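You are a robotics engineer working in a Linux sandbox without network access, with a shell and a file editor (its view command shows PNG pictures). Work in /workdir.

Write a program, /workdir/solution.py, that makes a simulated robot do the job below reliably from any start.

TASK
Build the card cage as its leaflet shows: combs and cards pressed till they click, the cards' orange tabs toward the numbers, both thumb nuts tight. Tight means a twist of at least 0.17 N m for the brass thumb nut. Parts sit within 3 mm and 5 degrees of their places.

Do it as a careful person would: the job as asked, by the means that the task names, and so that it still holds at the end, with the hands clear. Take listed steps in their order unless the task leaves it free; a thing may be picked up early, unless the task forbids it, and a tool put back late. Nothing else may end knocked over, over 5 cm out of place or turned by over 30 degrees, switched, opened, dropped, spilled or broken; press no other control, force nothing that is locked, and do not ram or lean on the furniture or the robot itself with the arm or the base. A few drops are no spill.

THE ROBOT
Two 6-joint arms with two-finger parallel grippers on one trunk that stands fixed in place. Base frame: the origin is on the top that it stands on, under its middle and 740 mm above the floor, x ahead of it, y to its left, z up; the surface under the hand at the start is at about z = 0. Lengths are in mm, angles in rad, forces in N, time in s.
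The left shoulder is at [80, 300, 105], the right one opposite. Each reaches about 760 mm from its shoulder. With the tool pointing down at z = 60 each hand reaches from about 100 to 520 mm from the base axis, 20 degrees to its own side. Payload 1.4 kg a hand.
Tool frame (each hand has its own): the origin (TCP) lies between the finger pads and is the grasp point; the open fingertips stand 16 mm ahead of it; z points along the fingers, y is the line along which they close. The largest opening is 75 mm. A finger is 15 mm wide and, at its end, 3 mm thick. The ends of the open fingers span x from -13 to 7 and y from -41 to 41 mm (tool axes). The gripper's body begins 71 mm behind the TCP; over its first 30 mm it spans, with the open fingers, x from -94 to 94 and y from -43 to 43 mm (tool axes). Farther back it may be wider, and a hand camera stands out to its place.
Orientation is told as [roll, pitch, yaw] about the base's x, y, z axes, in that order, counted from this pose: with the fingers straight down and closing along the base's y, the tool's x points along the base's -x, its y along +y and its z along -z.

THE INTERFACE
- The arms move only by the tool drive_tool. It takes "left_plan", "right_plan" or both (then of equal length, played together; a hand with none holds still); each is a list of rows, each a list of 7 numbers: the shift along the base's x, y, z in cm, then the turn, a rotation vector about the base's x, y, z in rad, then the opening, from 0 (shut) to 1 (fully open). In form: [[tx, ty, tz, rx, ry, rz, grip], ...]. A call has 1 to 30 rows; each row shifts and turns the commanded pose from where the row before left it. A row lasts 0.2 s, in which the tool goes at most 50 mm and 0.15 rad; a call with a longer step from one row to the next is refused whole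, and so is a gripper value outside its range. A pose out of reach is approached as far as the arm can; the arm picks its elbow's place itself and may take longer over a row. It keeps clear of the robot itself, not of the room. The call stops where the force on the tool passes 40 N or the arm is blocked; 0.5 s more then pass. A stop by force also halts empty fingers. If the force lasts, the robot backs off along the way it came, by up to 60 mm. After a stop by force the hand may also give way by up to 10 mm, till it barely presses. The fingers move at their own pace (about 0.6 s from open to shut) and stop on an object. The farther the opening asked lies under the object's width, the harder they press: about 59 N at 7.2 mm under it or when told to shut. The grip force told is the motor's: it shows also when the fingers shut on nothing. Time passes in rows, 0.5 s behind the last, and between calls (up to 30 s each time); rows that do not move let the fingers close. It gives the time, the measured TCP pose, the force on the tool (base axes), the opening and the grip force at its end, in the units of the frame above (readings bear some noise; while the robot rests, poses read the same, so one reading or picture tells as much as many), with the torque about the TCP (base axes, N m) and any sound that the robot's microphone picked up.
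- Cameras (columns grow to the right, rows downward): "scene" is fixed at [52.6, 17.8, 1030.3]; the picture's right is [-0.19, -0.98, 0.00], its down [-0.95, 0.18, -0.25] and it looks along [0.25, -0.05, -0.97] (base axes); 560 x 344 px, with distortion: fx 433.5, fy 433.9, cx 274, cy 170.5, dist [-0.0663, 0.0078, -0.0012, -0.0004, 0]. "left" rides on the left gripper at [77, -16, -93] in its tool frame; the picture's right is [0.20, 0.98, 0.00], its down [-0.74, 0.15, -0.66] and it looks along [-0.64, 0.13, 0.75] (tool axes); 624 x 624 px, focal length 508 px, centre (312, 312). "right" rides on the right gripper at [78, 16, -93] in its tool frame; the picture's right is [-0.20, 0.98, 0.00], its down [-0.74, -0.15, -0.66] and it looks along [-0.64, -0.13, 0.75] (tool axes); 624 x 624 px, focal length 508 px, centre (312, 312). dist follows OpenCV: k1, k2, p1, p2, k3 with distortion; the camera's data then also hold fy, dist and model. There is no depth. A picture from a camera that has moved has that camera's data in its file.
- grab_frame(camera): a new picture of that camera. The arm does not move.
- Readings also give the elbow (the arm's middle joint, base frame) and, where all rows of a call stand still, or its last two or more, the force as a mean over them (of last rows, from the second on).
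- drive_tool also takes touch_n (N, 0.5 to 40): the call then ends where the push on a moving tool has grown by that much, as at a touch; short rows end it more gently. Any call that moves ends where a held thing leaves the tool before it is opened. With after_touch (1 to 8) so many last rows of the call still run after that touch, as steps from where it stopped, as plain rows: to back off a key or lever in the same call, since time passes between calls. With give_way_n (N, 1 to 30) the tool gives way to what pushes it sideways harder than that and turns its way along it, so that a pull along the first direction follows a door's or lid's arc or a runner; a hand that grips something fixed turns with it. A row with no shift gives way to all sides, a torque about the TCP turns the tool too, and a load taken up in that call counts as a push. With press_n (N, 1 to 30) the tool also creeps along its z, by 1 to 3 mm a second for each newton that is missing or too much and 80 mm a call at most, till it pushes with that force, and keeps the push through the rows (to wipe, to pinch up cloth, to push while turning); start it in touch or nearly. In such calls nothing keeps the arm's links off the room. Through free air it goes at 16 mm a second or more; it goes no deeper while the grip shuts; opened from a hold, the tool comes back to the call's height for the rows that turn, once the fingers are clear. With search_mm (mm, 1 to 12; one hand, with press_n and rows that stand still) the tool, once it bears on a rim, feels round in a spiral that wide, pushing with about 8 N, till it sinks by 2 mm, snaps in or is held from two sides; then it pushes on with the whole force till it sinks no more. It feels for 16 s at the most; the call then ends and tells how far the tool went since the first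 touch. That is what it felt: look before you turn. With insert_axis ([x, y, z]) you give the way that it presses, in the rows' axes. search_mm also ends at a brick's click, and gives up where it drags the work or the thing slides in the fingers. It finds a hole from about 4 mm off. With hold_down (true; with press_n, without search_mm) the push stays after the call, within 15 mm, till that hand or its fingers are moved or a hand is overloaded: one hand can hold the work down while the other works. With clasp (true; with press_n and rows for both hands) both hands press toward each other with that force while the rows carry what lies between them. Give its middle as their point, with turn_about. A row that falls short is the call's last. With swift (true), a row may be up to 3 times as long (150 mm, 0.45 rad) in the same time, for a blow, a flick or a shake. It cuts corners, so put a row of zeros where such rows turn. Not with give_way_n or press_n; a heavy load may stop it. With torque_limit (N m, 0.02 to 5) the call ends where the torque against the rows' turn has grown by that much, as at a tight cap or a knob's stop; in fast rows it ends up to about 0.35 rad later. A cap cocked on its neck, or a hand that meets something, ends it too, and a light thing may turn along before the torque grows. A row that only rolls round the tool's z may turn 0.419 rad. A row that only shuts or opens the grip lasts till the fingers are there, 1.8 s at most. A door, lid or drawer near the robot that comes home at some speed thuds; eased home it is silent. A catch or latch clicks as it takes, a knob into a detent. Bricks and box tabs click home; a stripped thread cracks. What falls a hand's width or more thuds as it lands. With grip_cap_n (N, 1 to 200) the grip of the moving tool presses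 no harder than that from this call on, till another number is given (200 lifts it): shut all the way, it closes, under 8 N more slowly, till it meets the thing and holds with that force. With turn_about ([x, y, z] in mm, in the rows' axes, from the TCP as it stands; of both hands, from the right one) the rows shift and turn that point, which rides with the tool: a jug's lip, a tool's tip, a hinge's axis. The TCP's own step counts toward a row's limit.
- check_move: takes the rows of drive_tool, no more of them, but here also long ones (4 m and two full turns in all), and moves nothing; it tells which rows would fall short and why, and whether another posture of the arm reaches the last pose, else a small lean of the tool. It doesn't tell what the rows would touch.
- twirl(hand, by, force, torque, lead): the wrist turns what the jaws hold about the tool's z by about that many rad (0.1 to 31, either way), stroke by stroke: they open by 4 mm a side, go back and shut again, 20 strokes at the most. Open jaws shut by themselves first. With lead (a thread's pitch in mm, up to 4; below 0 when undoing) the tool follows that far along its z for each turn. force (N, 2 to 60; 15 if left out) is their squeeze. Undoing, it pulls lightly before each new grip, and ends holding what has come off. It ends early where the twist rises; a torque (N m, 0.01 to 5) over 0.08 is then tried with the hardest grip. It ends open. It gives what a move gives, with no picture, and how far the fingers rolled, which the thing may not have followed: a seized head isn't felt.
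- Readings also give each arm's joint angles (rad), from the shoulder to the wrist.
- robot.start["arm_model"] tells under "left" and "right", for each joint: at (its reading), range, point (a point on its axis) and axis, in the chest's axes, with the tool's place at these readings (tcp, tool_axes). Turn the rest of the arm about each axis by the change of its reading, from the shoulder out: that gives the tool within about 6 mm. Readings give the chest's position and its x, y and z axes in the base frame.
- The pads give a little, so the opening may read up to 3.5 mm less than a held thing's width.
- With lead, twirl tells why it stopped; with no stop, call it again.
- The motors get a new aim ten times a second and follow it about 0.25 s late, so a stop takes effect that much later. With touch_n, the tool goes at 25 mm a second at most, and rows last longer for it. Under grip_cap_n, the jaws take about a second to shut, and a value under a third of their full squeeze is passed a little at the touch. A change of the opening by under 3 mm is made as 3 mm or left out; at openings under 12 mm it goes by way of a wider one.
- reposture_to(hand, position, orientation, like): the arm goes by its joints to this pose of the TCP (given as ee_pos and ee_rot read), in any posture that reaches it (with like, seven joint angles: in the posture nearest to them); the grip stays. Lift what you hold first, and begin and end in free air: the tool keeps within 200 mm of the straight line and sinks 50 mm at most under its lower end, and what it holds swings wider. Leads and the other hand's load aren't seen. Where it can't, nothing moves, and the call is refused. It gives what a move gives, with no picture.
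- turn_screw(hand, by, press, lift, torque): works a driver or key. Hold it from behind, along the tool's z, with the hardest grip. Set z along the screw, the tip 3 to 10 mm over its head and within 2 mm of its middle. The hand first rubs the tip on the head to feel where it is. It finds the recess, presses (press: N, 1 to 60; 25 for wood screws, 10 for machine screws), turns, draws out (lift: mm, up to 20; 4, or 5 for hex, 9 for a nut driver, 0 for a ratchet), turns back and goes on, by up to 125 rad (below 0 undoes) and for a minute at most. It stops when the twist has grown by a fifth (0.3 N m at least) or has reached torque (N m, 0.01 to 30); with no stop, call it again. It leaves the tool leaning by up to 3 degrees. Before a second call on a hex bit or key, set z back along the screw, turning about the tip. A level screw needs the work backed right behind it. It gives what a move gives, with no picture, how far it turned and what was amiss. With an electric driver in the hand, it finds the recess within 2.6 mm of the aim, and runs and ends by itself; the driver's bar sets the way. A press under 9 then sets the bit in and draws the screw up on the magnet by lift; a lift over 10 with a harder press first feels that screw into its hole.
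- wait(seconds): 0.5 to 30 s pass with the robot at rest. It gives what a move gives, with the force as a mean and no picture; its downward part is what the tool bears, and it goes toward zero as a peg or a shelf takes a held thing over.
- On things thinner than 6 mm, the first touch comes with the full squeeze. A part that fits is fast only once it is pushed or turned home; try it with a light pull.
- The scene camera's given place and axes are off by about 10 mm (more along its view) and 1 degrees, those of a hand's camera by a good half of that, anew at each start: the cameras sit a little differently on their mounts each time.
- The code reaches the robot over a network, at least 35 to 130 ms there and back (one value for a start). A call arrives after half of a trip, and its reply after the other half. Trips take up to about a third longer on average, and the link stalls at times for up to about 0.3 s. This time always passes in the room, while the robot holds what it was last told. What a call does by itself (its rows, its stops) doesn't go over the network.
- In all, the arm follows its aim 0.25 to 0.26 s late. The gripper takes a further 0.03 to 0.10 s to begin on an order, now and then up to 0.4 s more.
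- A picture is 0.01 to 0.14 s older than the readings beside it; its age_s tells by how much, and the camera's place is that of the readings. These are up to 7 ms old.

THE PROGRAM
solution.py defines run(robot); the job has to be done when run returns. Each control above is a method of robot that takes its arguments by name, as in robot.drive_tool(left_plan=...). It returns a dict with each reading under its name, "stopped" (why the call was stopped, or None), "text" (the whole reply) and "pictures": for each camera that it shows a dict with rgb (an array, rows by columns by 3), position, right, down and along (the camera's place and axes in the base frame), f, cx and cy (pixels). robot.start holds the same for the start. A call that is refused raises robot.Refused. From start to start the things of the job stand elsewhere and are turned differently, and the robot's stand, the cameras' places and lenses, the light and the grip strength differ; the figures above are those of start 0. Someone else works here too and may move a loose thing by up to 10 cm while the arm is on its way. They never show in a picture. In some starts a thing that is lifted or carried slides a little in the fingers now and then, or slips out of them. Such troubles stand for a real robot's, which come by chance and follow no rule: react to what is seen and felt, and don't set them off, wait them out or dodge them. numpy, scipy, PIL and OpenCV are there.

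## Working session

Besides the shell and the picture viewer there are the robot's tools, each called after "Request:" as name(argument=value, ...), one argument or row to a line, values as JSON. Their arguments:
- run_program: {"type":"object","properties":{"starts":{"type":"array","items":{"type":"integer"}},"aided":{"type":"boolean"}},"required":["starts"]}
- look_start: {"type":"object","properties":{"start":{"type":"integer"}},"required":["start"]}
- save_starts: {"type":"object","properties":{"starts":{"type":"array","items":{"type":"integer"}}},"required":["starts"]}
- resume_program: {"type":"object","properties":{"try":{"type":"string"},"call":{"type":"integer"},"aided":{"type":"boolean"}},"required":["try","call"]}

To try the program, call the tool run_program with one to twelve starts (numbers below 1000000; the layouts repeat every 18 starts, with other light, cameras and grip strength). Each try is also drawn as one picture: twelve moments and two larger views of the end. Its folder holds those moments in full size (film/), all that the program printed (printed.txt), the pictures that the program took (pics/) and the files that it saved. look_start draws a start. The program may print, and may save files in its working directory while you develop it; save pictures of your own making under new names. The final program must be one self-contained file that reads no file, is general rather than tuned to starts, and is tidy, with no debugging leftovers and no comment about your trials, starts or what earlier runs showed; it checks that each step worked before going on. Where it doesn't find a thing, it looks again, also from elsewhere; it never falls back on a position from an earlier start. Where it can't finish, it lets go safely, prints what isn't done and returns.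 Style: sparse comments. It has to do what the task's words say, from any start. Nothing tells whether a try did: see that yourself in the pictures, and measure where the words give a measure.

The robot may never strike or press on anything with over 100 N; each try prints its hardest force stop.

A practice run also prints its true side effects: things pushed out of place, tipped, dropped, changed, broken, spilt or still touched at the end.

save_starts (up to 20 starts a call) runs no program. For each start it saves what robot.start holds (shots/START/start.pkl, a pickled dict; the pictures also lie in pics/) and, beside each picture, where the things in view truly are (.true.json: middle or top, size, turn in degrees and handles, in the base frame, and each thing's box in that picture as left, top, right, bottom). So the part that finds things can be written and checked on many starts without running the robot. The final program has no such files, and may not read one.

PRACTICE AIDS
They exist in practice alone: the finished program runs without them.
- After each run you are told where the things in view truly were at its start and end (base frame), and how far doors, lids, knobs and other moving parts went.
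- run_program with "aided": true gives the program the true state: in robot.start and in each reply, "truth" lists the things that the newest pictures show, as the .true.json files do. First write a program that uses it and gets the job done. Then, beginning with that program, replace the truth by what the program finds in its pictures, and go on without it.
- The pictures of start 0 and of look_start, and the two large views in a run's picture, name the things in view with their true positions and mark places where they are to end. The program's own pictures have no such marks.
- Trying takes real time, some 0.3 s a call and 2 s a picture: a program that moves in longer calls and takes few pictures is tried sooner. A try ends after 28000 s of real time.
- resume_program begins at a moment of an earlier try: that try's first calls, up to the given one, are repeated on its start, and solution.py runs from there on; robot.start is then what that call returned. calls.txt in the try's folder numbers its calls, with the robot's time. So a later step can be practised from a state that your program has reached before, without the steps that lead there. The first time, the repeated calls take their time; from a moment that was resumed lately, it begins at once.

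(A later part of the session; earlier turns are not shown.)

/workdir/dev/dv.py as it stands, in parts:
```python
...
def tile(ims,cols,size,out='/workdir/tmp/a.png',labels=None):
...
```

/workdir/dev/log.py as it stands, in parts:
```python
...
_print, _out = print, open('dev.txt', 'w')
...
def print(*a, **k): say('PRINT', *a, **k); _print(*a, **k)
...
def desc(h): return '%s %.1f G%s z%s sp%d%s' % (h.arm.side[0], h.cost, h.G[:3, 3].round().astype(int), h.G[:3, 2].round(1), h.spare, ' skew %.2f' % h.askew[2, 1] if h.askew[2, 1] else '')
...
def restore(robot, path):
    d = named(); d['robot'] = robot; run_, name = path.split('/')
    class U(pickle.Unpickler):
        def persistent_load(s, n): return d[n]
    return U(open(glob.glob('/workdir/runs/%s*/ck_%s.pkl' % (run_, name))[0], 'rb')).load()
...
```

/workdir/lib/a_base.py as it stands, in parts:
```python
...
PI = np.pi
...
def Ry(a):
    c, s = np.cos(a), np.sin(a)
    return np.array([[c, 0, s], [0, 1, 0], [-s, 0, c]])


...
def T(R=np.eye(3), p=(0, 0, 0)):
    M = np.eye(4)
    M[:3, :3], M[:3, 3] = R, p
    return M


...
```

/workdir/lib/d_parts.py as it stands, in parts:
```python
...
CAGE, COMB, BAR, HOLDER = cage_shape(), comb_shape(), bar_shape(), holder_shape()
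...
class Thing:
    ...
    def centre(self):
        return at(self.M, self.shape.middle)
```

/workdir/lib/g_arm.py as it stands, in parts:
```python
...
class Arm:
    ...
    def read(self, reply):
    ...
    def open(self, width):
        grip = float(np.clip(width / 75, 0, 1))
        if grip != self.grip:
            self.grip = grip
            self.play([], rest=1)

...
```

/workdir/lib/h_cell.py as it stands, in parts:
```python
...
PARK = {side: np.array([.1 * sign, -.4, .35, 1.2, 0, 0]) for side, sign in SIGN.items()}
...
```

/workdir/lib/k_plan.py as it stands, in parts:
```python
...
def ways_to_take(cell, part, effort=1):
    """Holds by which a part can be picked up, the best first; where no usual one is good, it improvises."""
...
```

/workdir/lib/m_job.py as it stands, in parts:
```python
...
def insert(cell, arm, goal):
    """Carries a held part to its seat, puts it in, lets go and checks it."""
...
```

View /workdir/tmp/a.png

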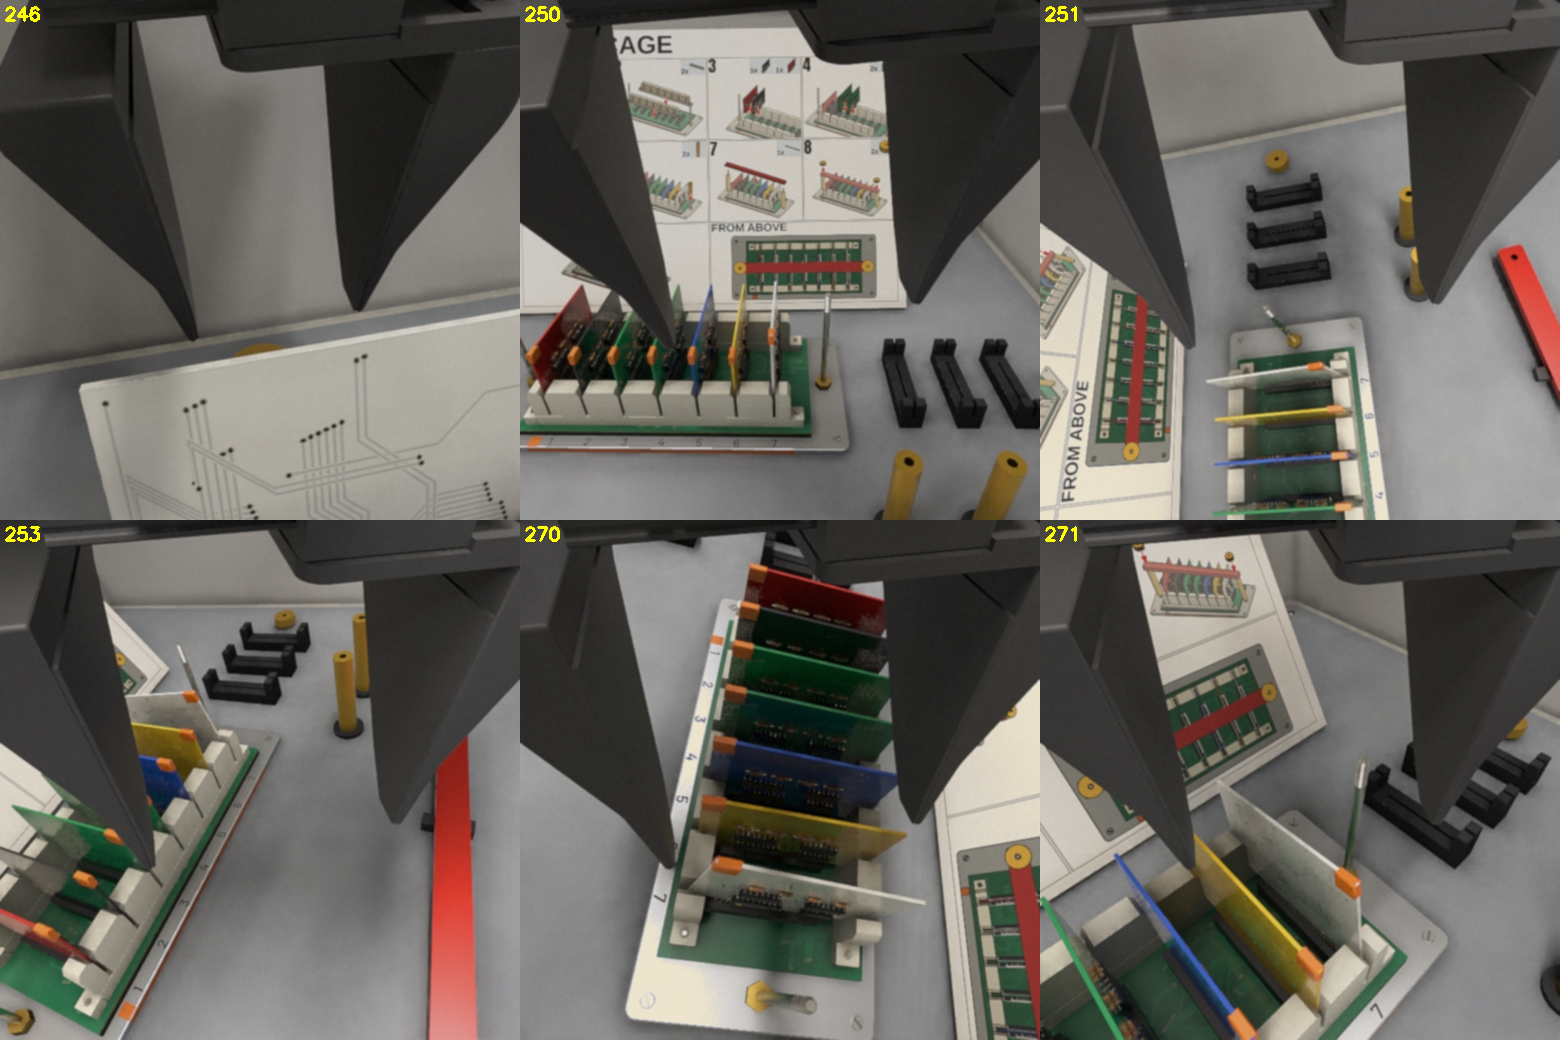

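```bash
cd /workdir; cat > dev/hs.py <<'E'
import re,glob,sys,numpy as np,collections
def hunts(pats):
    for pat in pats:
        for f in sorted(glob.glob('/workdir/runs/%s*/dev.txt'%pat)):
            L=open(f).read().split('\n')
            for k,l in enumerate(L):
                m=re.match(r'  HUNT (.*?) views (\d+) (\d+) patch (\S+) (\S+) (\S+) (\S+) -> (\S+) \[(.*?)\] tilt (\d+) truth (\{.*\})',l)
                if m:
                    nxt=next((x for x in L[k+1:] if x.startswith(('  HUNT','>','<'))),'')
                    prev=next((x for x in L[k::-1] if x.startswith('> ')),'')
                    yield dict(run=f.split('/')[-2],name=m[1],a=int(m[2]),b=int(m[3]),patch=[float(m[i]) for i in (4,5,6,7)],q=float(m[8]),p=np.array(m[9].split(),float),tilt=int(m[10]),truth=eval(m[11]),last=not nxt.startswith('  HUNT'),seek='seek' in prev)
if __name__=='__main__':
    S=collections.defaultdict(lambda:[0,0,0,0])
    for h in hunts(sys.argv[1:]):
        if not h['truth'] or not h['seek']: continue
        d=[np.array(t)-h['p'] for t in h['truth']]; ok=min(np.hypot(*x[:2]) for x in d)<24 and min(abs(x[2]) for x in d)<9
        S[h['name']][2*h['last']+ok]+=1
        if h['last'] and not ok: print(h['run'],h['name'],h['a'],h['b'],h['q'],h['p'],h['tilt'],h['truth'])
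    for k,v in S.items(): print(k,'early bad/ok, last bad/ok',v)
E
python3 dev/hs.py 04 05
```

```text
040_start6 white card 578 619 0.51 [570. 403.  -2.] 93 {(425.0, -153.0, 65.0): 40}
040_start6 white card 621 636 0.66 [586. 456.   6.] 89 {(425.0, -153.0, 65.0): 40}
040_start6 pillar 672 724 0.0 [ 0. -0. 34.] 0 {(455.0, -194.0, 15.0): 83}
040_start6 pillar 725 779 0.0 [ 0. -0. 34.] 0 {(455.0, -194.0, 15.0): 83}
040_start6 pillar 780 795 0.0 [ 0. -0. 34.] 0 {(455.0, -194.0, 15.0): 83}
041_start50 pillar 211 266 0.0 [ 0. -0. 34.] 0 {(417.0, -136.0, 46.0): 0}
041_start50 pillar 267 324 0.0 [ 0. -0. 34.] 0 {(417.0, -136.0, 46.0): 0}
041_start50 pillar 325 380 0.0 [ 0. -0. 34.] 0 {(417.0, -136.0, 46.0): 0}
041_start50 pillar 381 437 0.0 [ 0. -0. 34.] 0 {(417.0, -136.0, 46.0): 0}
041_start50 pillar 438 493 0.0 [ 0. -0. 34.] 0 {(417.0, -136.0, 46.0): 0}
054_start128 white card 250 272 0.62 [467. -61.  28.] 179 {(422.0, -144.0, 53.0): 9}
054_start128 white card 274 292 0.68 [ 452. -125.    6.] 90 {(422.0, -144.0, 53.0): 9}
comb early bad/ok, last bad/ok [0, 41, 0, 41]
red card early bad/ok, last bad/ok [2, 10, 0, 10]
black card early bad/ok, last bad/ok [8, 7, 0, 7]
green card early bad/ok, last bad/ok [2, 80, 0, 79]
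blue card early bad/ok, last bad/ok [3, 10, 0, 10]
yellow card early bad/ok, last bad/ok [3, 15, 0, 10]
white card early bad/ok, last bad/ok [14, 8, 4, 7]
pillar early bad/ok, last bad/ok [27, 11, 8, 11]
nut early bad/ok, last bad/ok [2, 29, 0, 26]
bar early bad/ok, last bad/ok [1, 8, 0, 9]
```

```bash
cd /workdir; sed -n 130,730p runs/054_start134/dev.txt | sed 's/stopped in row \([0-9]*\).*asked;[^]]*\]/touch \1/' | grep -v "^    refine\|cage None\|cage [0-9]*/\|push" | cut -c1-230 | head -120
```

```text
> hand_over [140] t=342 real=581 comb [ 119. -494.   48.]  l 0.0 G[13 45 18] z[-1.  -0.2  0. ] sp20
   [141] right drive_tool ['heard: thud'] [ 0.9 -0.1  0.4]
DROPPED comb row 20 of 28 [ 397. -188.  300.]
< hand_over TROUBLE dropped
< hand_over widths [75.0, 0.0] [ 396.8 -188.2  299.8]
< fit TROUBLE dropped
> recover [143] t=352 real=590
> lose [143] t=352 real=590 comb [ 397. -188.  300.]
< lose TROUBLE the comb is not where it was
PRINT trying again: dropped
> fit [145] t=355 real=592 comb [ 397. -188.  300.] 
> seek [145] t=355 real=592 comb [ 397. -188.  300.]
  HUNT comb views 57 64 patch 219.0 -366.0 574.0 -10.0 -> 0.85 [483. -59.  13.] tilt 93 truth {(482.0, -61.0, 12.0): 92} cpu 10
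  HUNT comb views 57 67 patch 336.0 -206.0 631.0 89.0 -> 0.85 [483. -58.  13.] tilt 93 truth {(482.0, -61.0, 12.0): 92} cpu 15
> drag [170] t=419 real=681 comb [483. -58.  13.]
  DRAG comb [483. -58.  13.] ('right', array([ 473., -139.,   27.]), array([ 0.2,  0. , -1. ]), [[0, 16], [0, 48]]) cpu 6
  pic 68 [173] right comb 116/133 [-1.1  0.4  0.1 -0.  -0.1  0.2]  
   [179] right drive_tool ["touch 10 [-0.1  0.8  2.2]
> seek [189] t=472 real=712 comb [481.  -7.  13.]
  HUNT comb views 69 77 patch 304.0 -185.0 659.0 161.0 -> 0.85 [485. -28.  10.] tilt 91 truth {(484.0, -29.0, 9.0): 91} cpu 13
  HUNT comb views 69 80 patch 337.0 -176.0 633.0 120.0 -> 0.83 [485. -24.   9.] tilt 91 truth {(484.0, -29.0, 9.0): 91} cpu 16
> drag [217] t=546 real=827 comb [485. -24.   9.]
  DRAG comb [485. -24.   9.] ('left', array([482.,  43.,  16.]), array([ 0.3, -0.1, -1. ]), [[-8, 0], [-40, 24]]) cpu 4
  pic 81 [221] left comb 74/79 [-2.  -2.  -4.5 -0.5  0.2 -0.3]  
   [227] left drive_tool ["touch 10 [-1.6  0.7  2.1]
> seek [236] t=603 real=864 comb [428.   8.   6.]
  HUNT comb views 82 89 patch 251.0 -170.0 606.0 161.0 -> 0.86 [483. -20.   7.] tilt 91 truth {(481.0, -24.0, 9.0): 91} cpu 16
  HUNT comb views 82 92 patch 335.0 -168.0 631.0 127.0 -> 0.85 [482. -21.   9.] tilt 91 truth {(481.0, -24.0, 9.0): 91} cpu 16
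> drag [262] t=677 real=987 comb [482. -21.   9.]
  DRAG comb [482. -21.   9.] ('left', array([480.,  53.,  17.]), array([ 0.4, -0.5, -0.8]), [[0, -24]]) cpu 6
  pic 93 [266] left comb 56/62 [ 1.5  1.5 -3.1 -0.3  0.9  0.1]  
   [271] left drive_tool ["touch 10 [-1.8  0.7 -1. ]
> seek [280] t=732 real=1032 comb [483. -40.   7.]
  HUNT comb views 94 100 patch 305.0 -217.0 659.0 138.0 -> 0.89 [485. -38.   7.] tilt 92 truth {(483.0, -41.0, 9.0): 91} cpu 12
  HUNT comb views 94 103 patch 337.0 -186.0 633.0 109.0 -> 0.86 [485. -38.   8.] tilt 91 truth {(483.0, -41.0, 9.0): 91} cpu 18
> drag [303] t=794 real=1138 comb [485. -38.   9.]
  DRAG comb [485. -38.   9.] ('right', array([ 478., -107.,   20.]), array([ 0.4, -0. , -0.9]), [[-8, -24]]) cpu 8
  pic 104 [306] right comb 118/145 [ 0.2 -1.8 -0.1  0.2 -0.1  0.1] cage 
   [308] right drive_tool ["touch 9 [-0.6  0.4  0. ]
> seek [317] t=847 real=1183 comb [473. -70.   9.]
  HUNT comb views 105 112 patch 295.0 -247.0 651.0 108.0 -> 0.84 [484. -39.   6.] tilt 91 truth {(483.0, -41.0, 9.0): 91} cpu 15
  HUNT comb views 105 115 patch 336.0 -187.0 632.0 109.0 -> 0.86 [484. -38.   8.] tilt 91 truth {(483.0, -41.0, 9.0): 91} cpu 22
> drag [342] t=914 real=1297 comb [484. -38.   9.]
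  DRAG comb [484. -38.   9.] ('right', array([474., -93.,  19.]), array([ 0.3, -0. , -1. ]), [[-16, 0]]) cpu 6
  pic 116 [345] right comb 92/107 [ 0.4 -1.6  0.1 -0.4  0.1 -0.2] cage 
   [347] right drive_tool ["touch 7 [-2.1 -1.3  0. ]
> seek [355] t=965 real=1330 comb [470. -39.   9.]
  HUNT comb views 117 126 patch 293.0 -217.0 648.0 138.0 -> 0.85 [484. -39.   8.] tilt 91 truth {(482.0, -41.0, 9.0): 91} cpu 13
  HUNT comb views 117 129 patch 336.0 -187.0 632.0 109.0 -> 0.84 [484. -39.   9.] tilt 91 truth {(482.0, -41.0, 9.0): 91} cpu 19
> drag [385] t=1046 real=1461 comb [484. -39.   9.]
  DRAG comb [484. -39.   9.] ('right', array([486., -93.,  19.]), array([ 0.4,  0.5, -0.8]), [[0, 24]]) cpu 7
  pic 130 [388] right comb 121/142 [ 0.5 -0.7  0.1 -0.2  0.2 -0.3]  
   [391] right drive_tool ["touch 8 [-1.5  0.3  0.1]
> seek [400] t=1098 real=1499 comb [483. -15.   9.]
  HUNT comb views 131 137 patch 305.0 -193.0 659.0 161.0 -> 0.87 [485. -13.   7.] tilt 91 truth {(483.0, -17.0, 9.0): 91} cpu 12
  HUNT comb views 131 140 patch 338.0 -161.0 633.0 134.0 -> 0.82 [486. -14.   8.] tilt 91 truth {(483.0, -17.0, 9.0): 91} cpu 19
> drag [423] t=1151 real=1593 comb [486. -14.   8.]
  DRAG comb [486. -14.   8.] ('left', array([481.,  61.,  16.]), array([ 0.5,  0.1, -0.9]), [[0, 0], [0, 32], [0, 64], [0, 96]]) cpu 5
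  pic 141 [427] left comb 96/111 [-1.5  0.5 -3.1  0.2  0.8 -0.1]  
   [433] left drive_tool ["touch 9 [-2.2  0.2  3.2]
> seek [445] t=1217 real=1640 comb [486.  82.   6.]
  HUNT comb views 142 148 patch 308.0 -96.0 659.0 161.0 -> 0.87 [485.  77.   8.] tilt 90 truth {(484.0, 74.0, 6.0): 90} cpu 17
  HUNT comb views 142 151 patch 338.0 -71.0 633.0 161.0 -> 0.87 [486.  76.   6.] tilt 90 truth {(484.0, 74.0, 6.0): 90} cpu 19
> drag [468] t=1288 real=1767 comb [486.  76.   7.]
  DRAG comb [486.  76.   7.] ('left', array([485.,  74.,  16.]), array([ 0.5, -0.1, -0.9]), [[0, 0], [8, 32]]) cpu 4
  pic 152 [471] left comb 127/134 [-0.3  1.8 -2.7 -0.1  1.5 -0.1]  
   [477] left drive_tool ["touch 9 [-2.5  0.6  2.5]
> seek [486] t=1341 real=1809 comb [496. 108.   5.]
  HUNT comb views 153 158 patch 318.0 -69.0 659.0 161.0 -> 0.87 [494. 110.   4.] tilt 91 truth {(492.0, 107.0, 6.0): 90} cpu 10
  HUNT comb views 153 161 patch 346.0 -37.0 642.0 161.0 -> 0.89 [494. 111.   4.] tilt 91 truth {(492.0, 107.0, 6.0): 90} cpu 11
> drag [509] t=1400 real=1886 comb [494. 111.   7.]
  DRAG comb [494. 111.   7.] ('left', array([485.,  66.,  16.]), array([ 0.5, -0.1, -0.9]), [[24, -8]]) cpu 4
  pic 162 [512] left comb 118/128 [-0.7 -2.  -2.9  0.   0.3 -0.1]  
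   [518] left drive_tool ["touch 10 [-0.7  0.5  1.8]
> seek [527] t=1446 real=1925 comb [515. 104.   5.]
  HUNT comb views 163 167 patch 338.0 -73.0 659.0 161.0 -> 0.83 [517. 103.   7.] tilt 90 truth {(515.0, 100.0, 6.0): 90} cpu 11
  HUNT comb views 163 170 patch 369.0 -45.0 659.0 161.0 -> 0.88 [517. 102.   5.] tilt 90 truth {(515.0, 100.0, 6.0): 90} cpu 14
> drag [547] t=1508 real=2045 comb [517. 102.   7.]
  DRAG comb [517. 102.   7.] ('right', array([509.,  92.,  16.]), array([ 0.4,  0.2, -0.9]), [[-24, 0]]) cpu 4
  pic 171 [551] right comb 100/109 [-0.7  1.9  1.4  0.8 -0.3  0.2]  
   [553] right drive_tool ["touch 8 [-1.8 -0.6 -0.8]
> seek [562] t=1559 real=2090 comb [493. 104.   8.]
  HUNT comb views 172 178 patch 315.0 -73.0 659.0 161.0 -> 0.88 [489.  94.   6.] tilt 91 truth {(487.0, 92.0, 6.0): 90} cpu 11
  HUNT comb views 172 181 patch 341.0 -53.0 637.0 161.0 -> 0.90 [489.  96.   4.] tilt 91 truth {(487.0, 92.0, 6.0): 90} cpu 18
< fit TROUBLE no hold on the comb will do
> recover [585] t=1613 real=2180
PRINT trying again: no hold on the comb will do
> fit [585] t=1613 real=2180 comb [489.  96.   7.] 
> drag [585] t=1613 real=2193 comb [489.  96.   7.]
  DRAG comb [489.  96.   7.] ('left', array([492.,  89.,  16.]), array([ 0.4, -0.2, -0.9]), [[-16, 8], [-48, 8]]) cpu 4
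  pic 182 [588] left comb 129/137 [-0.3 -1.1 -2.8 -0.2  0.8  0.2]  
   [590] left drive_tool ["touch 9 [-2.2  0.6  2. ]
```

```bash
cd /workdir; cat dev/fallen.py; cat dev/m11.py; python3 dev/pv.py 054_start134 3 520 65a 66a 116a 149a 168a 179a
```

```text
"cases of fallen parts from harness runs: cases(runs) yields (label, cell, part)"
import sys, re, os
os.chdir('/workdir/tmp')
exec(open('/workdir/dev/dv.py').read()); exec(open('/workdir/dev/log.py').read()); say=_print
KINDS={id(s):(n,k) for n,s,k,_ in STEPS}
def shape_of(name): return CARD.get(name) or globals().get(name)
def cases(runs):
  for run in runs:
    L=pickle.load(open(f'/workdir/runs/{run}/log.pkl','rb')); lines=open(f'/workdir/runs/{run}/dev.txt').read().split('\n'); seen=[]
    ck=sorted(glob.glob(f'/workdir/runs/{run}/ck_*.pkl'))[0].split('ck_')[1][:-4]
    for i,l in enumerate(lines):
        m=re.match(r'  HUNT (.*?) views \d+ (\d+) .*-> (\S+) \[(.*?)\]',l)
        if not m or not re.match(r'> (take|drag|set_down)',lines[i+1]): continue
        name,idx,cen=m[1],int(m[2])+1,np.array(m[4].split(),float)
        if idx>=len(L) or any(n==name and norm(cen-c)<6 for n,c in seen): continue
        seen.append((name,cen))
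        c,parts=restore(None,run+'/'+ck); e=L[idx]; c.things=[]; c.part=None; c.unseen=[]
        for a in c.arms: a.q=PARK[a.side].copy(); a.held=None
        for n,M,w in e['things']:
            if n=='CAGE':
                s=CAGE
                for x in (PIN_X,-PIN_X)[:e.get('combs',0)]: s=s.joined(COMB,T(p=[x,0,0]))
                c.cage=c.add(Thing('cage',s,M))
            else:
                s=shape_of(n); nm,k=KINDS.get(id(s),('stand' if s in(HOLDER,PEG) else n.lower(),None)); c.add(Thing(nm,s,M,k))
        mine=[t for t in c.things if t.name==name]
        if not mine: continue
        p=min(mine,key=lambda t:norm(t.centre-cen))
        if norm(p.centre-cen)>15: continue
        goal=[c.cage.M@s[3] for s in STEPS if s[0]==name][-1]
        yield '%s %d %s %s tilt %.0f'%(run,idx,name,p.centre.round().astype(int),np.degrees(np.arccos(abs(p.M[2,1])))),c,p,goal
exec(open('/workdir/dev/fallen.py').read())
c,parts=restore(None,'050_start67/-1')
for a in c.arms: a.q=PARK[a.side].copy(); a.width=75
for p in parts[:3]:
    t=time.time(); g=c.cage.M@[s for s in STEPS if s[0]==p.name][0][3]; w=plan(c,p,first_holds(c,p),g); _print(p.name,w and round(w.cost,2),'%.1fs'%(time.time()-t))
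p=parts[0]; t=time.time(); w=way_to_drag(c,p); _print(w and len(w[1]),'%.1fs'%(time.time()-t))
_print(len(improvised(p,300)), len(c.viewpoints(c.arms[0], at(p.M,p.shape.balls[::4,:3]),250,lambda C,q:0)))Traceback (most recent call last):
  File "/workdir/dev/pv.py", line 21, in <module>
    tile([shot(L[int(a[0])],int(a[1]),s.endswith('a')) for a,s in zip(A,sys.argv[4:])],int(sys.argv[2]),int(sys.argv[3]),labels=sys.argv[4:])
               ~^^^^^^^^^^^
IndexError: list index out of range
```

View /workdir/tmp/a.png

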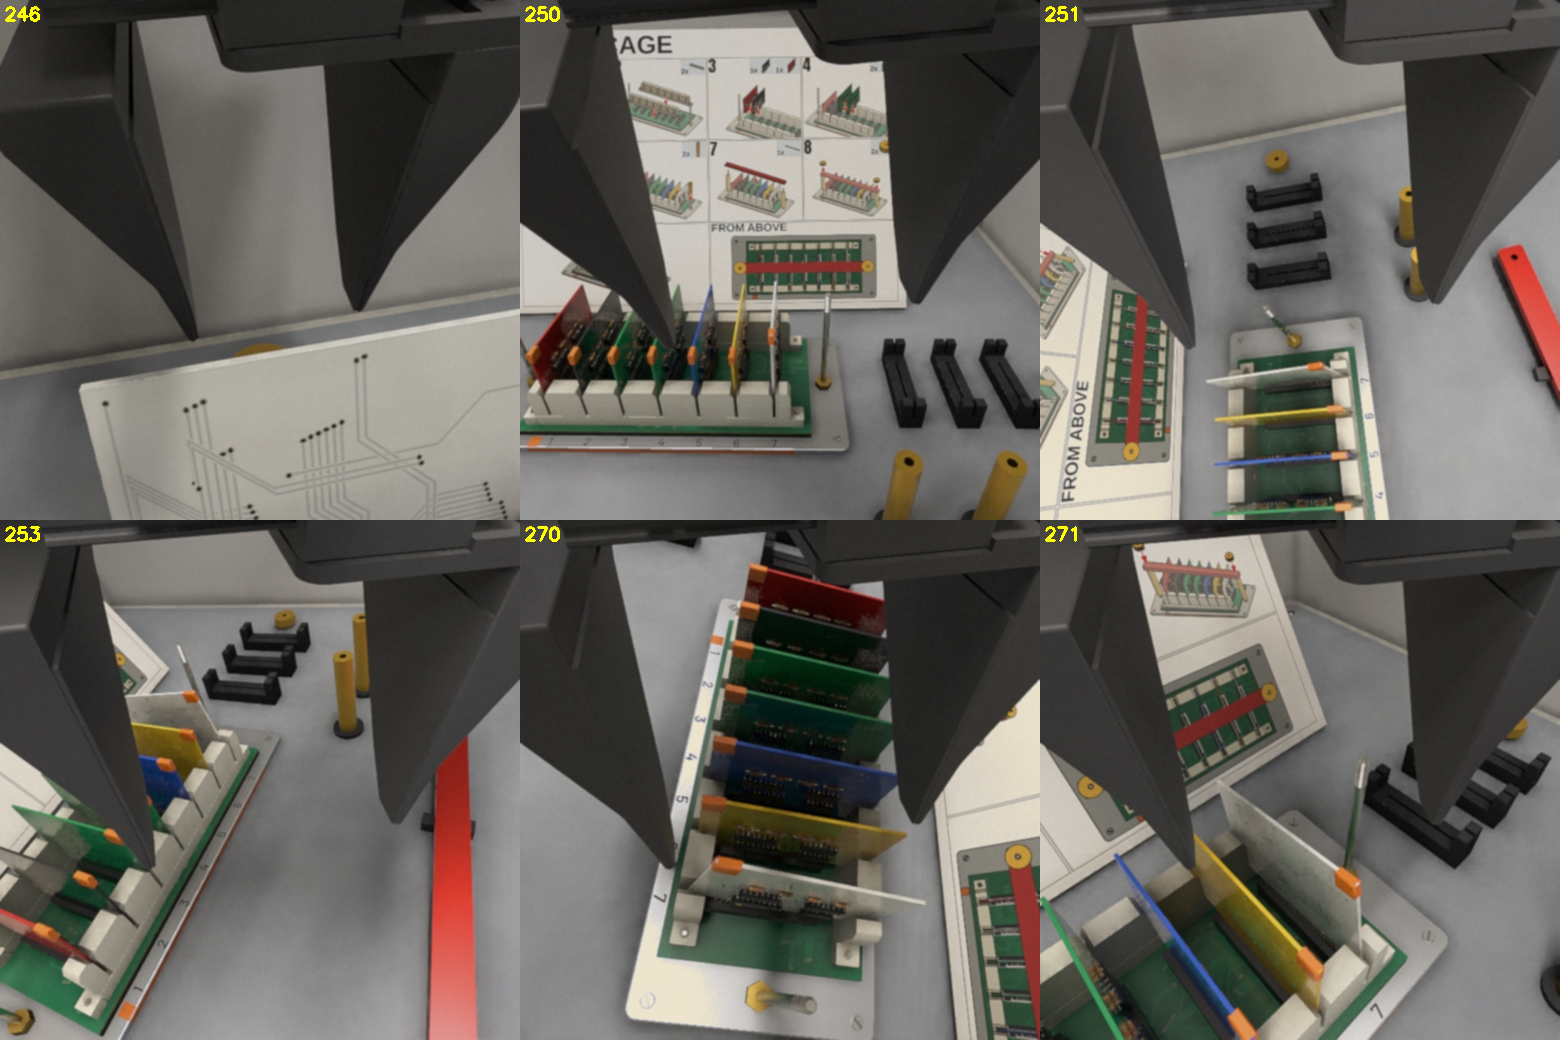

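```bash
cd /workdir; ls runs/054_start134; cat dev/dog.py; ls runs/054_start134/pics | sed -n '60,75p'; cat dev/show.py; python3 dev/show.py 054_start134 3 520 65 66 116 149 168 179
```

```text
calls.txt
ck_-1.pkl
dev.txt
film
film.png
log.pkl
pics
printed.txt
solution.py


import os as _os, threading as _threading
_dog = _threading.Timer(LIMIT, _os._exit, [3]); _dog.daemon = True; _dog.start()
079_right.png
083_left.json
083_left.png
087_right.json
087_right.png
089_right.json
089_right.png
092_right.json
092_right.png
096_left.json
096_left.png
1001_left.json
1001_left.png
1004_left.json
1004_left.png
1009_right.json
import sys, pickle, numpy as np, cv2
def tile(ims,cols,size,out='/workdir/tmp/a.png',labels=None):
    R=[]
    for k,im in enumerate(ims):
        h,w=im.shape[:2]; f=size/max(h,w)
        im=cv2.resize(im,(round(w*f),round(h*f)),interpolation=cv2.INTER_AREA if f<1 else cv2.INTER_CUBIC)
        im=cv2.copyMakeBorder(im,0,size-im.shape[0],0,size-im.shape[1],0)
        if labels: cv2.putText(im,str(labels[k]),(4,20),0,0.6,(0,255,255),2)
        R.append(im)
    while len(R)%cols: R.append(np.zeros_like(R[0]))
    cv2.imwrite(out,np.vstack([np.hstack(R[k:k+cols]) for k in range(0,len(R),cols)]))
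if __name__=='__main__':
    L=pickle.load(open(f'/workdir/runs/{sys.argv[1]}/log.pkl','rb'))
    idx=[int(x) for x in sys.argv[4:]] or range(len(L))
    tile([np.ascontiguousarray(L[i]['pic']['rgb'][::-1,::-1,::-1] if L[i]['cam']!='scene' else L[i]['pic']['rgb'][:,:,::-1]) for i in idx],int(sys.argv[2]),int(sys.argv[3]),labels=[f"{i} {L[i].get('tag','')}" for i in idx])Traceback (most recent call last):
  File "/workdir/dev/show.py", line 15, in <module>
    tile([np.ascontiguousarray(L[i]['pic']['rgb'][::-1,::-1,::-1] if L[i]['cam']!='scene' else L[i]['pic']['rgb'][:,:,::-1]) for i in idx],int(sys.argv[2]),int(sys.argv[3]),labels=[f"{i} {L[i].get('tag','')}" for i in idx])
                                                                     ~^^^
IndexError: list index out of range
```

View /workdir/tmp/a.png

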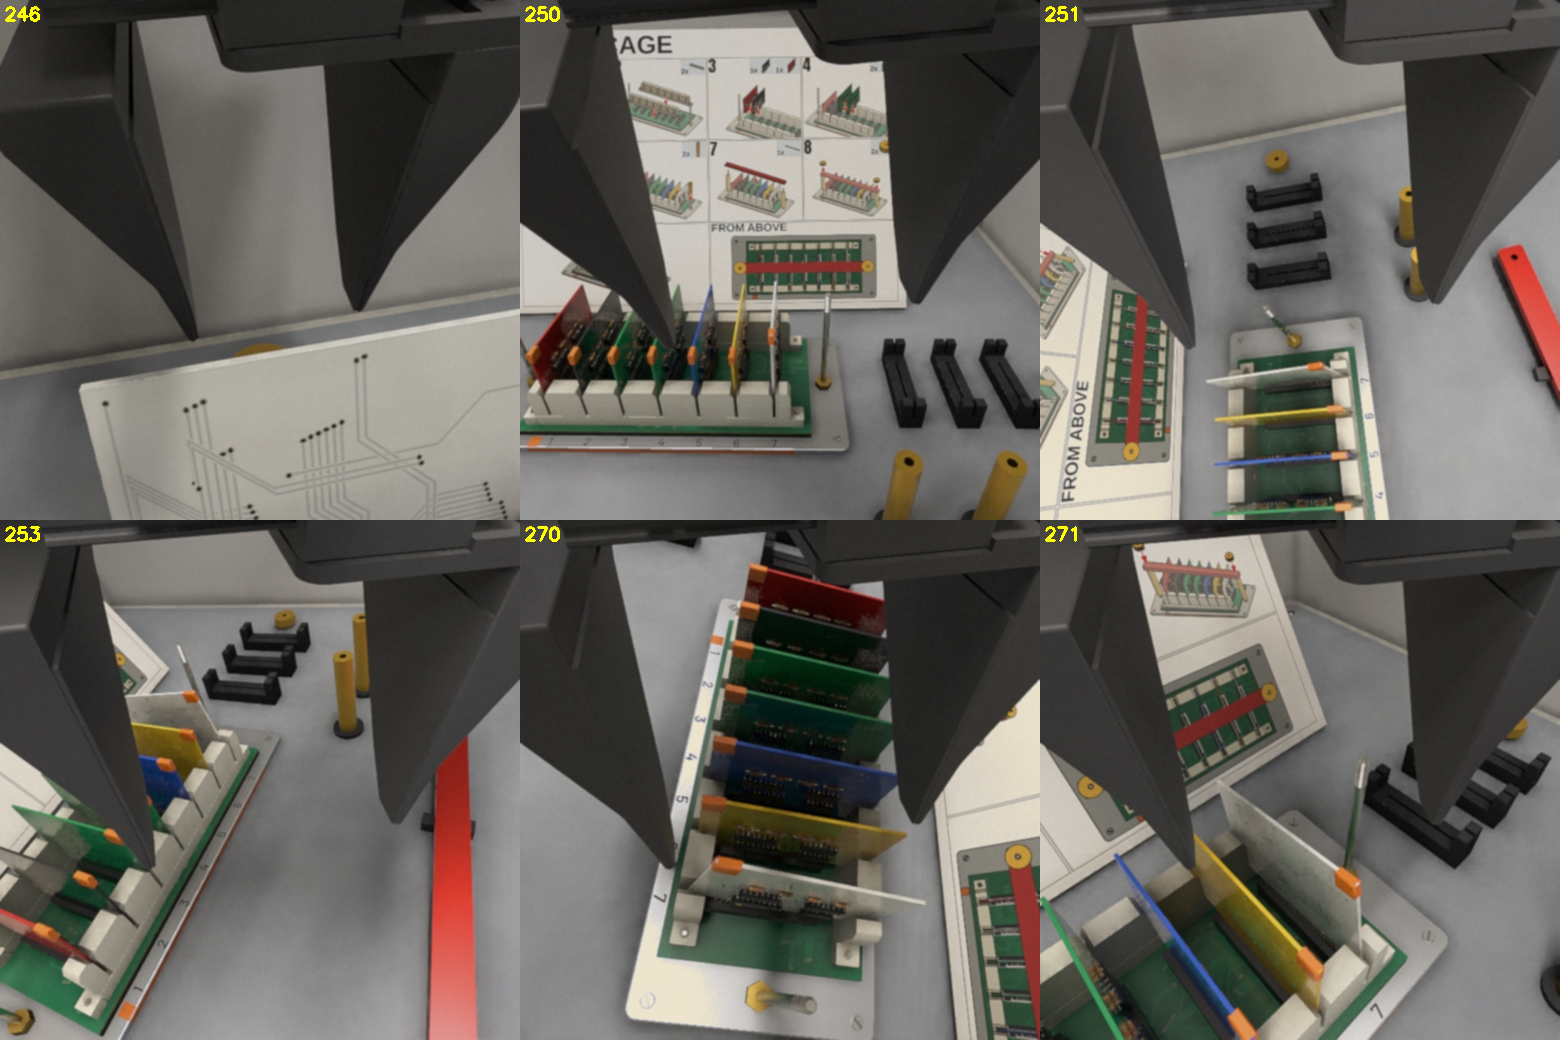

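```bash
cd /workdir; rm tmp/a.png; cat > dev/raw.py <<'E'
"raw.py RUN cols size callno..: the pictures taken at or just before those calls"
import sys,glob,os,cv2,numpy as np
sys.path.insert(0,'/workdir/dev'); from show import tile
F=sorted(glob.glob('/workdir/runs/%s/pics/*.png'%sys.argv[1]),key=lambda p:int(os.path.basename(p).split('_')[0]))
ims=[[p for p in F if int(os.path.basename(p).split('_')[0])<=int(n)][-1] for n in sys.argv[4:]]
tile([np.ascontiguousarray(cv2.imread(p)[::-1,::-1]) for p in ims],int(sys.argv[2]),int(sys.argv[3]),labels=[os.path.basename(p) for p in ims])
E
python3 dev/raw.py 054_start134 3 450 166 170 345 468 547 585
```

```text
(no output)
```

View /workdir/tmp/a.png

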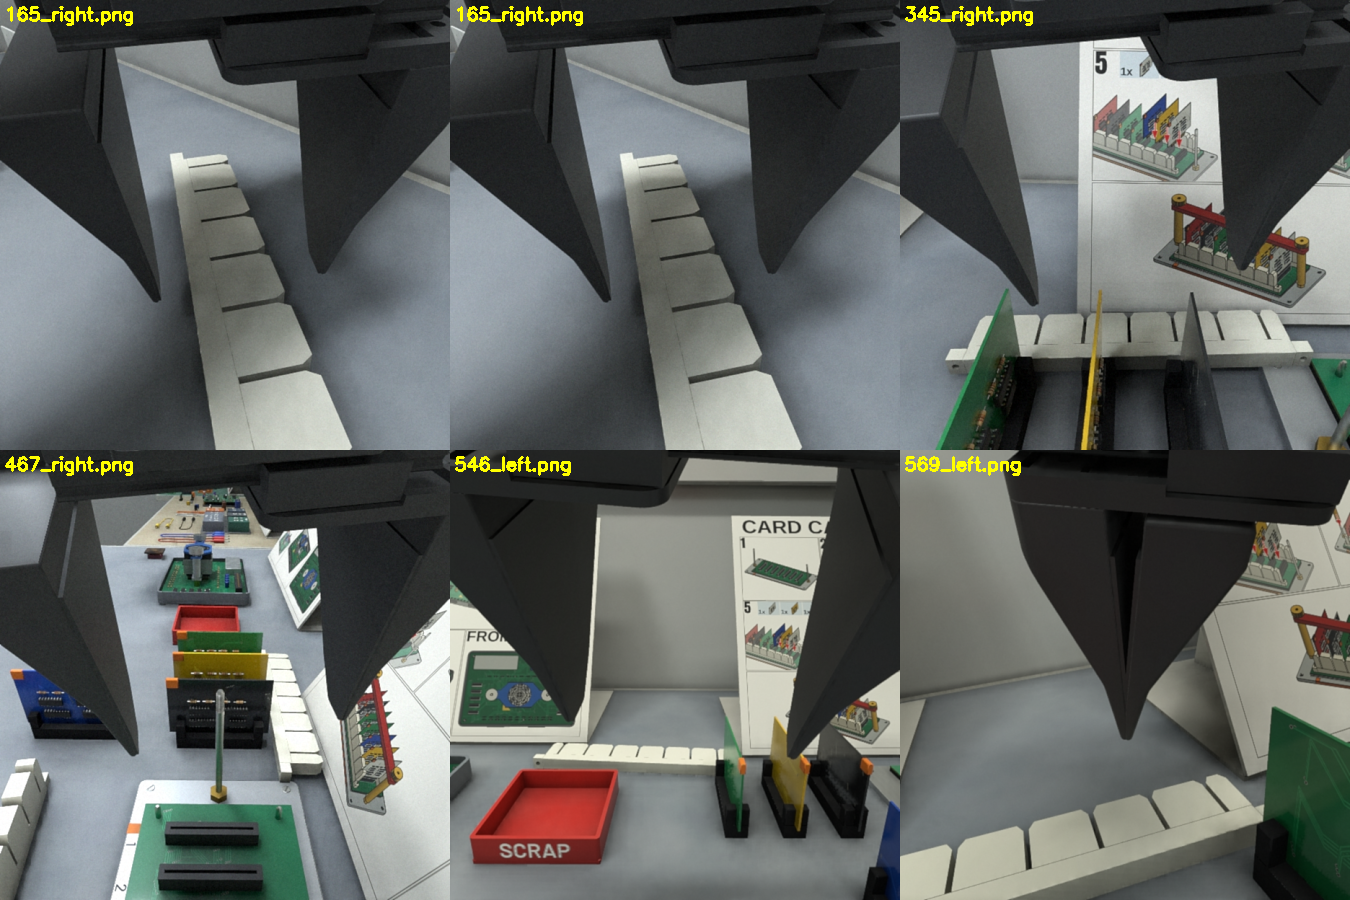

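```bash
cd /workdir; cat > dev/m12.py <<'E'
exec(open('/workdir/dev/fallen.py').read())
c,parts=restore(None,'054_start134/-1')
for a in c.arms: a.q=PARK[a.side].copy(); a.width=75
for t in c.things: _print(t.name,t.centre.round())
p=min(parts[:2],key=lambda p:p.centre[1])
for cen in ([483,-58,13],[485,-38,9],[486,76,7],[489,96,7],[517,102,7]):
    R=Ry(PI/2); p.M=T(R,cen-R@COMB.middle)
    for eff in (1,3):
        t=time.time(); w=ways_to_take(c,p,eff); _print(cen,eff,len(w),[desc(h) for h in w[:3]],'%.1fs'%(time.time()-t))
E
timeout 300 python3 dev/m12.py
```

```text
trunk [  8.   0. 450.]
cage [ 419. -259.   49.]
bench [ 269. -109.  752.]
leaflet [ 602. -229.  132.]
tray [400. 170.  10.]
bar [ 215. -249.   12.]
red card [ 418. -541.   36.]
stand [ 418. -540.   12.]
green card [418.  23.  36.]
stand [418.  24.  12.]
green card [ 419. -451.   36.]
stand [ 419. -450.   12.]
yellow card [419. -23.  36.]
stand [418. -21.  12.]
blue card [288. -59.  37.]
stand [288. -57.  13.]
pillar [ 304. -418.   38.]
stand [ 304. -418.    9.]
pillar [ 302. -474.   37.]
stand [ 302. -475.    8.]
nut [ 268. -376.    4.]
nut [ 140. -194.    5.]
black card [419. -68.  36.]
stand [419. -66.  12.]
comb [ 117. -495.    7.]
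comb [ 296. -220.   17.]
white card [ 418. -497.   37.]
stand [ 418. -496.   13.]
rest [ 310. -268.    5.]
rest [ 316. -303.    4.]
[483, -58, 13] 1 0 [] 3.7s
[483, -58, 13] 3 0 [] 11.6s
[485, -38, 9] 1 0 [] 3.4s
[485, -38, 9] 3 0 [] 10.4s
[486, 76, 7] 1 1 ['l 5.7 G[-16  15  18] z[ 1. -0.  0.] sp14 skew 0.15'] 3.2s
[486, 76, 7] 3 0 [] 9.6s
[489, 96, 7] 1 0 [] 3.5s
[489, 96, 7] 3 0 [] 9.6s
[517, 102, 7] 1 0 [] 2.9s
[517, 102, 7] 3 0 [] 8.2s
```

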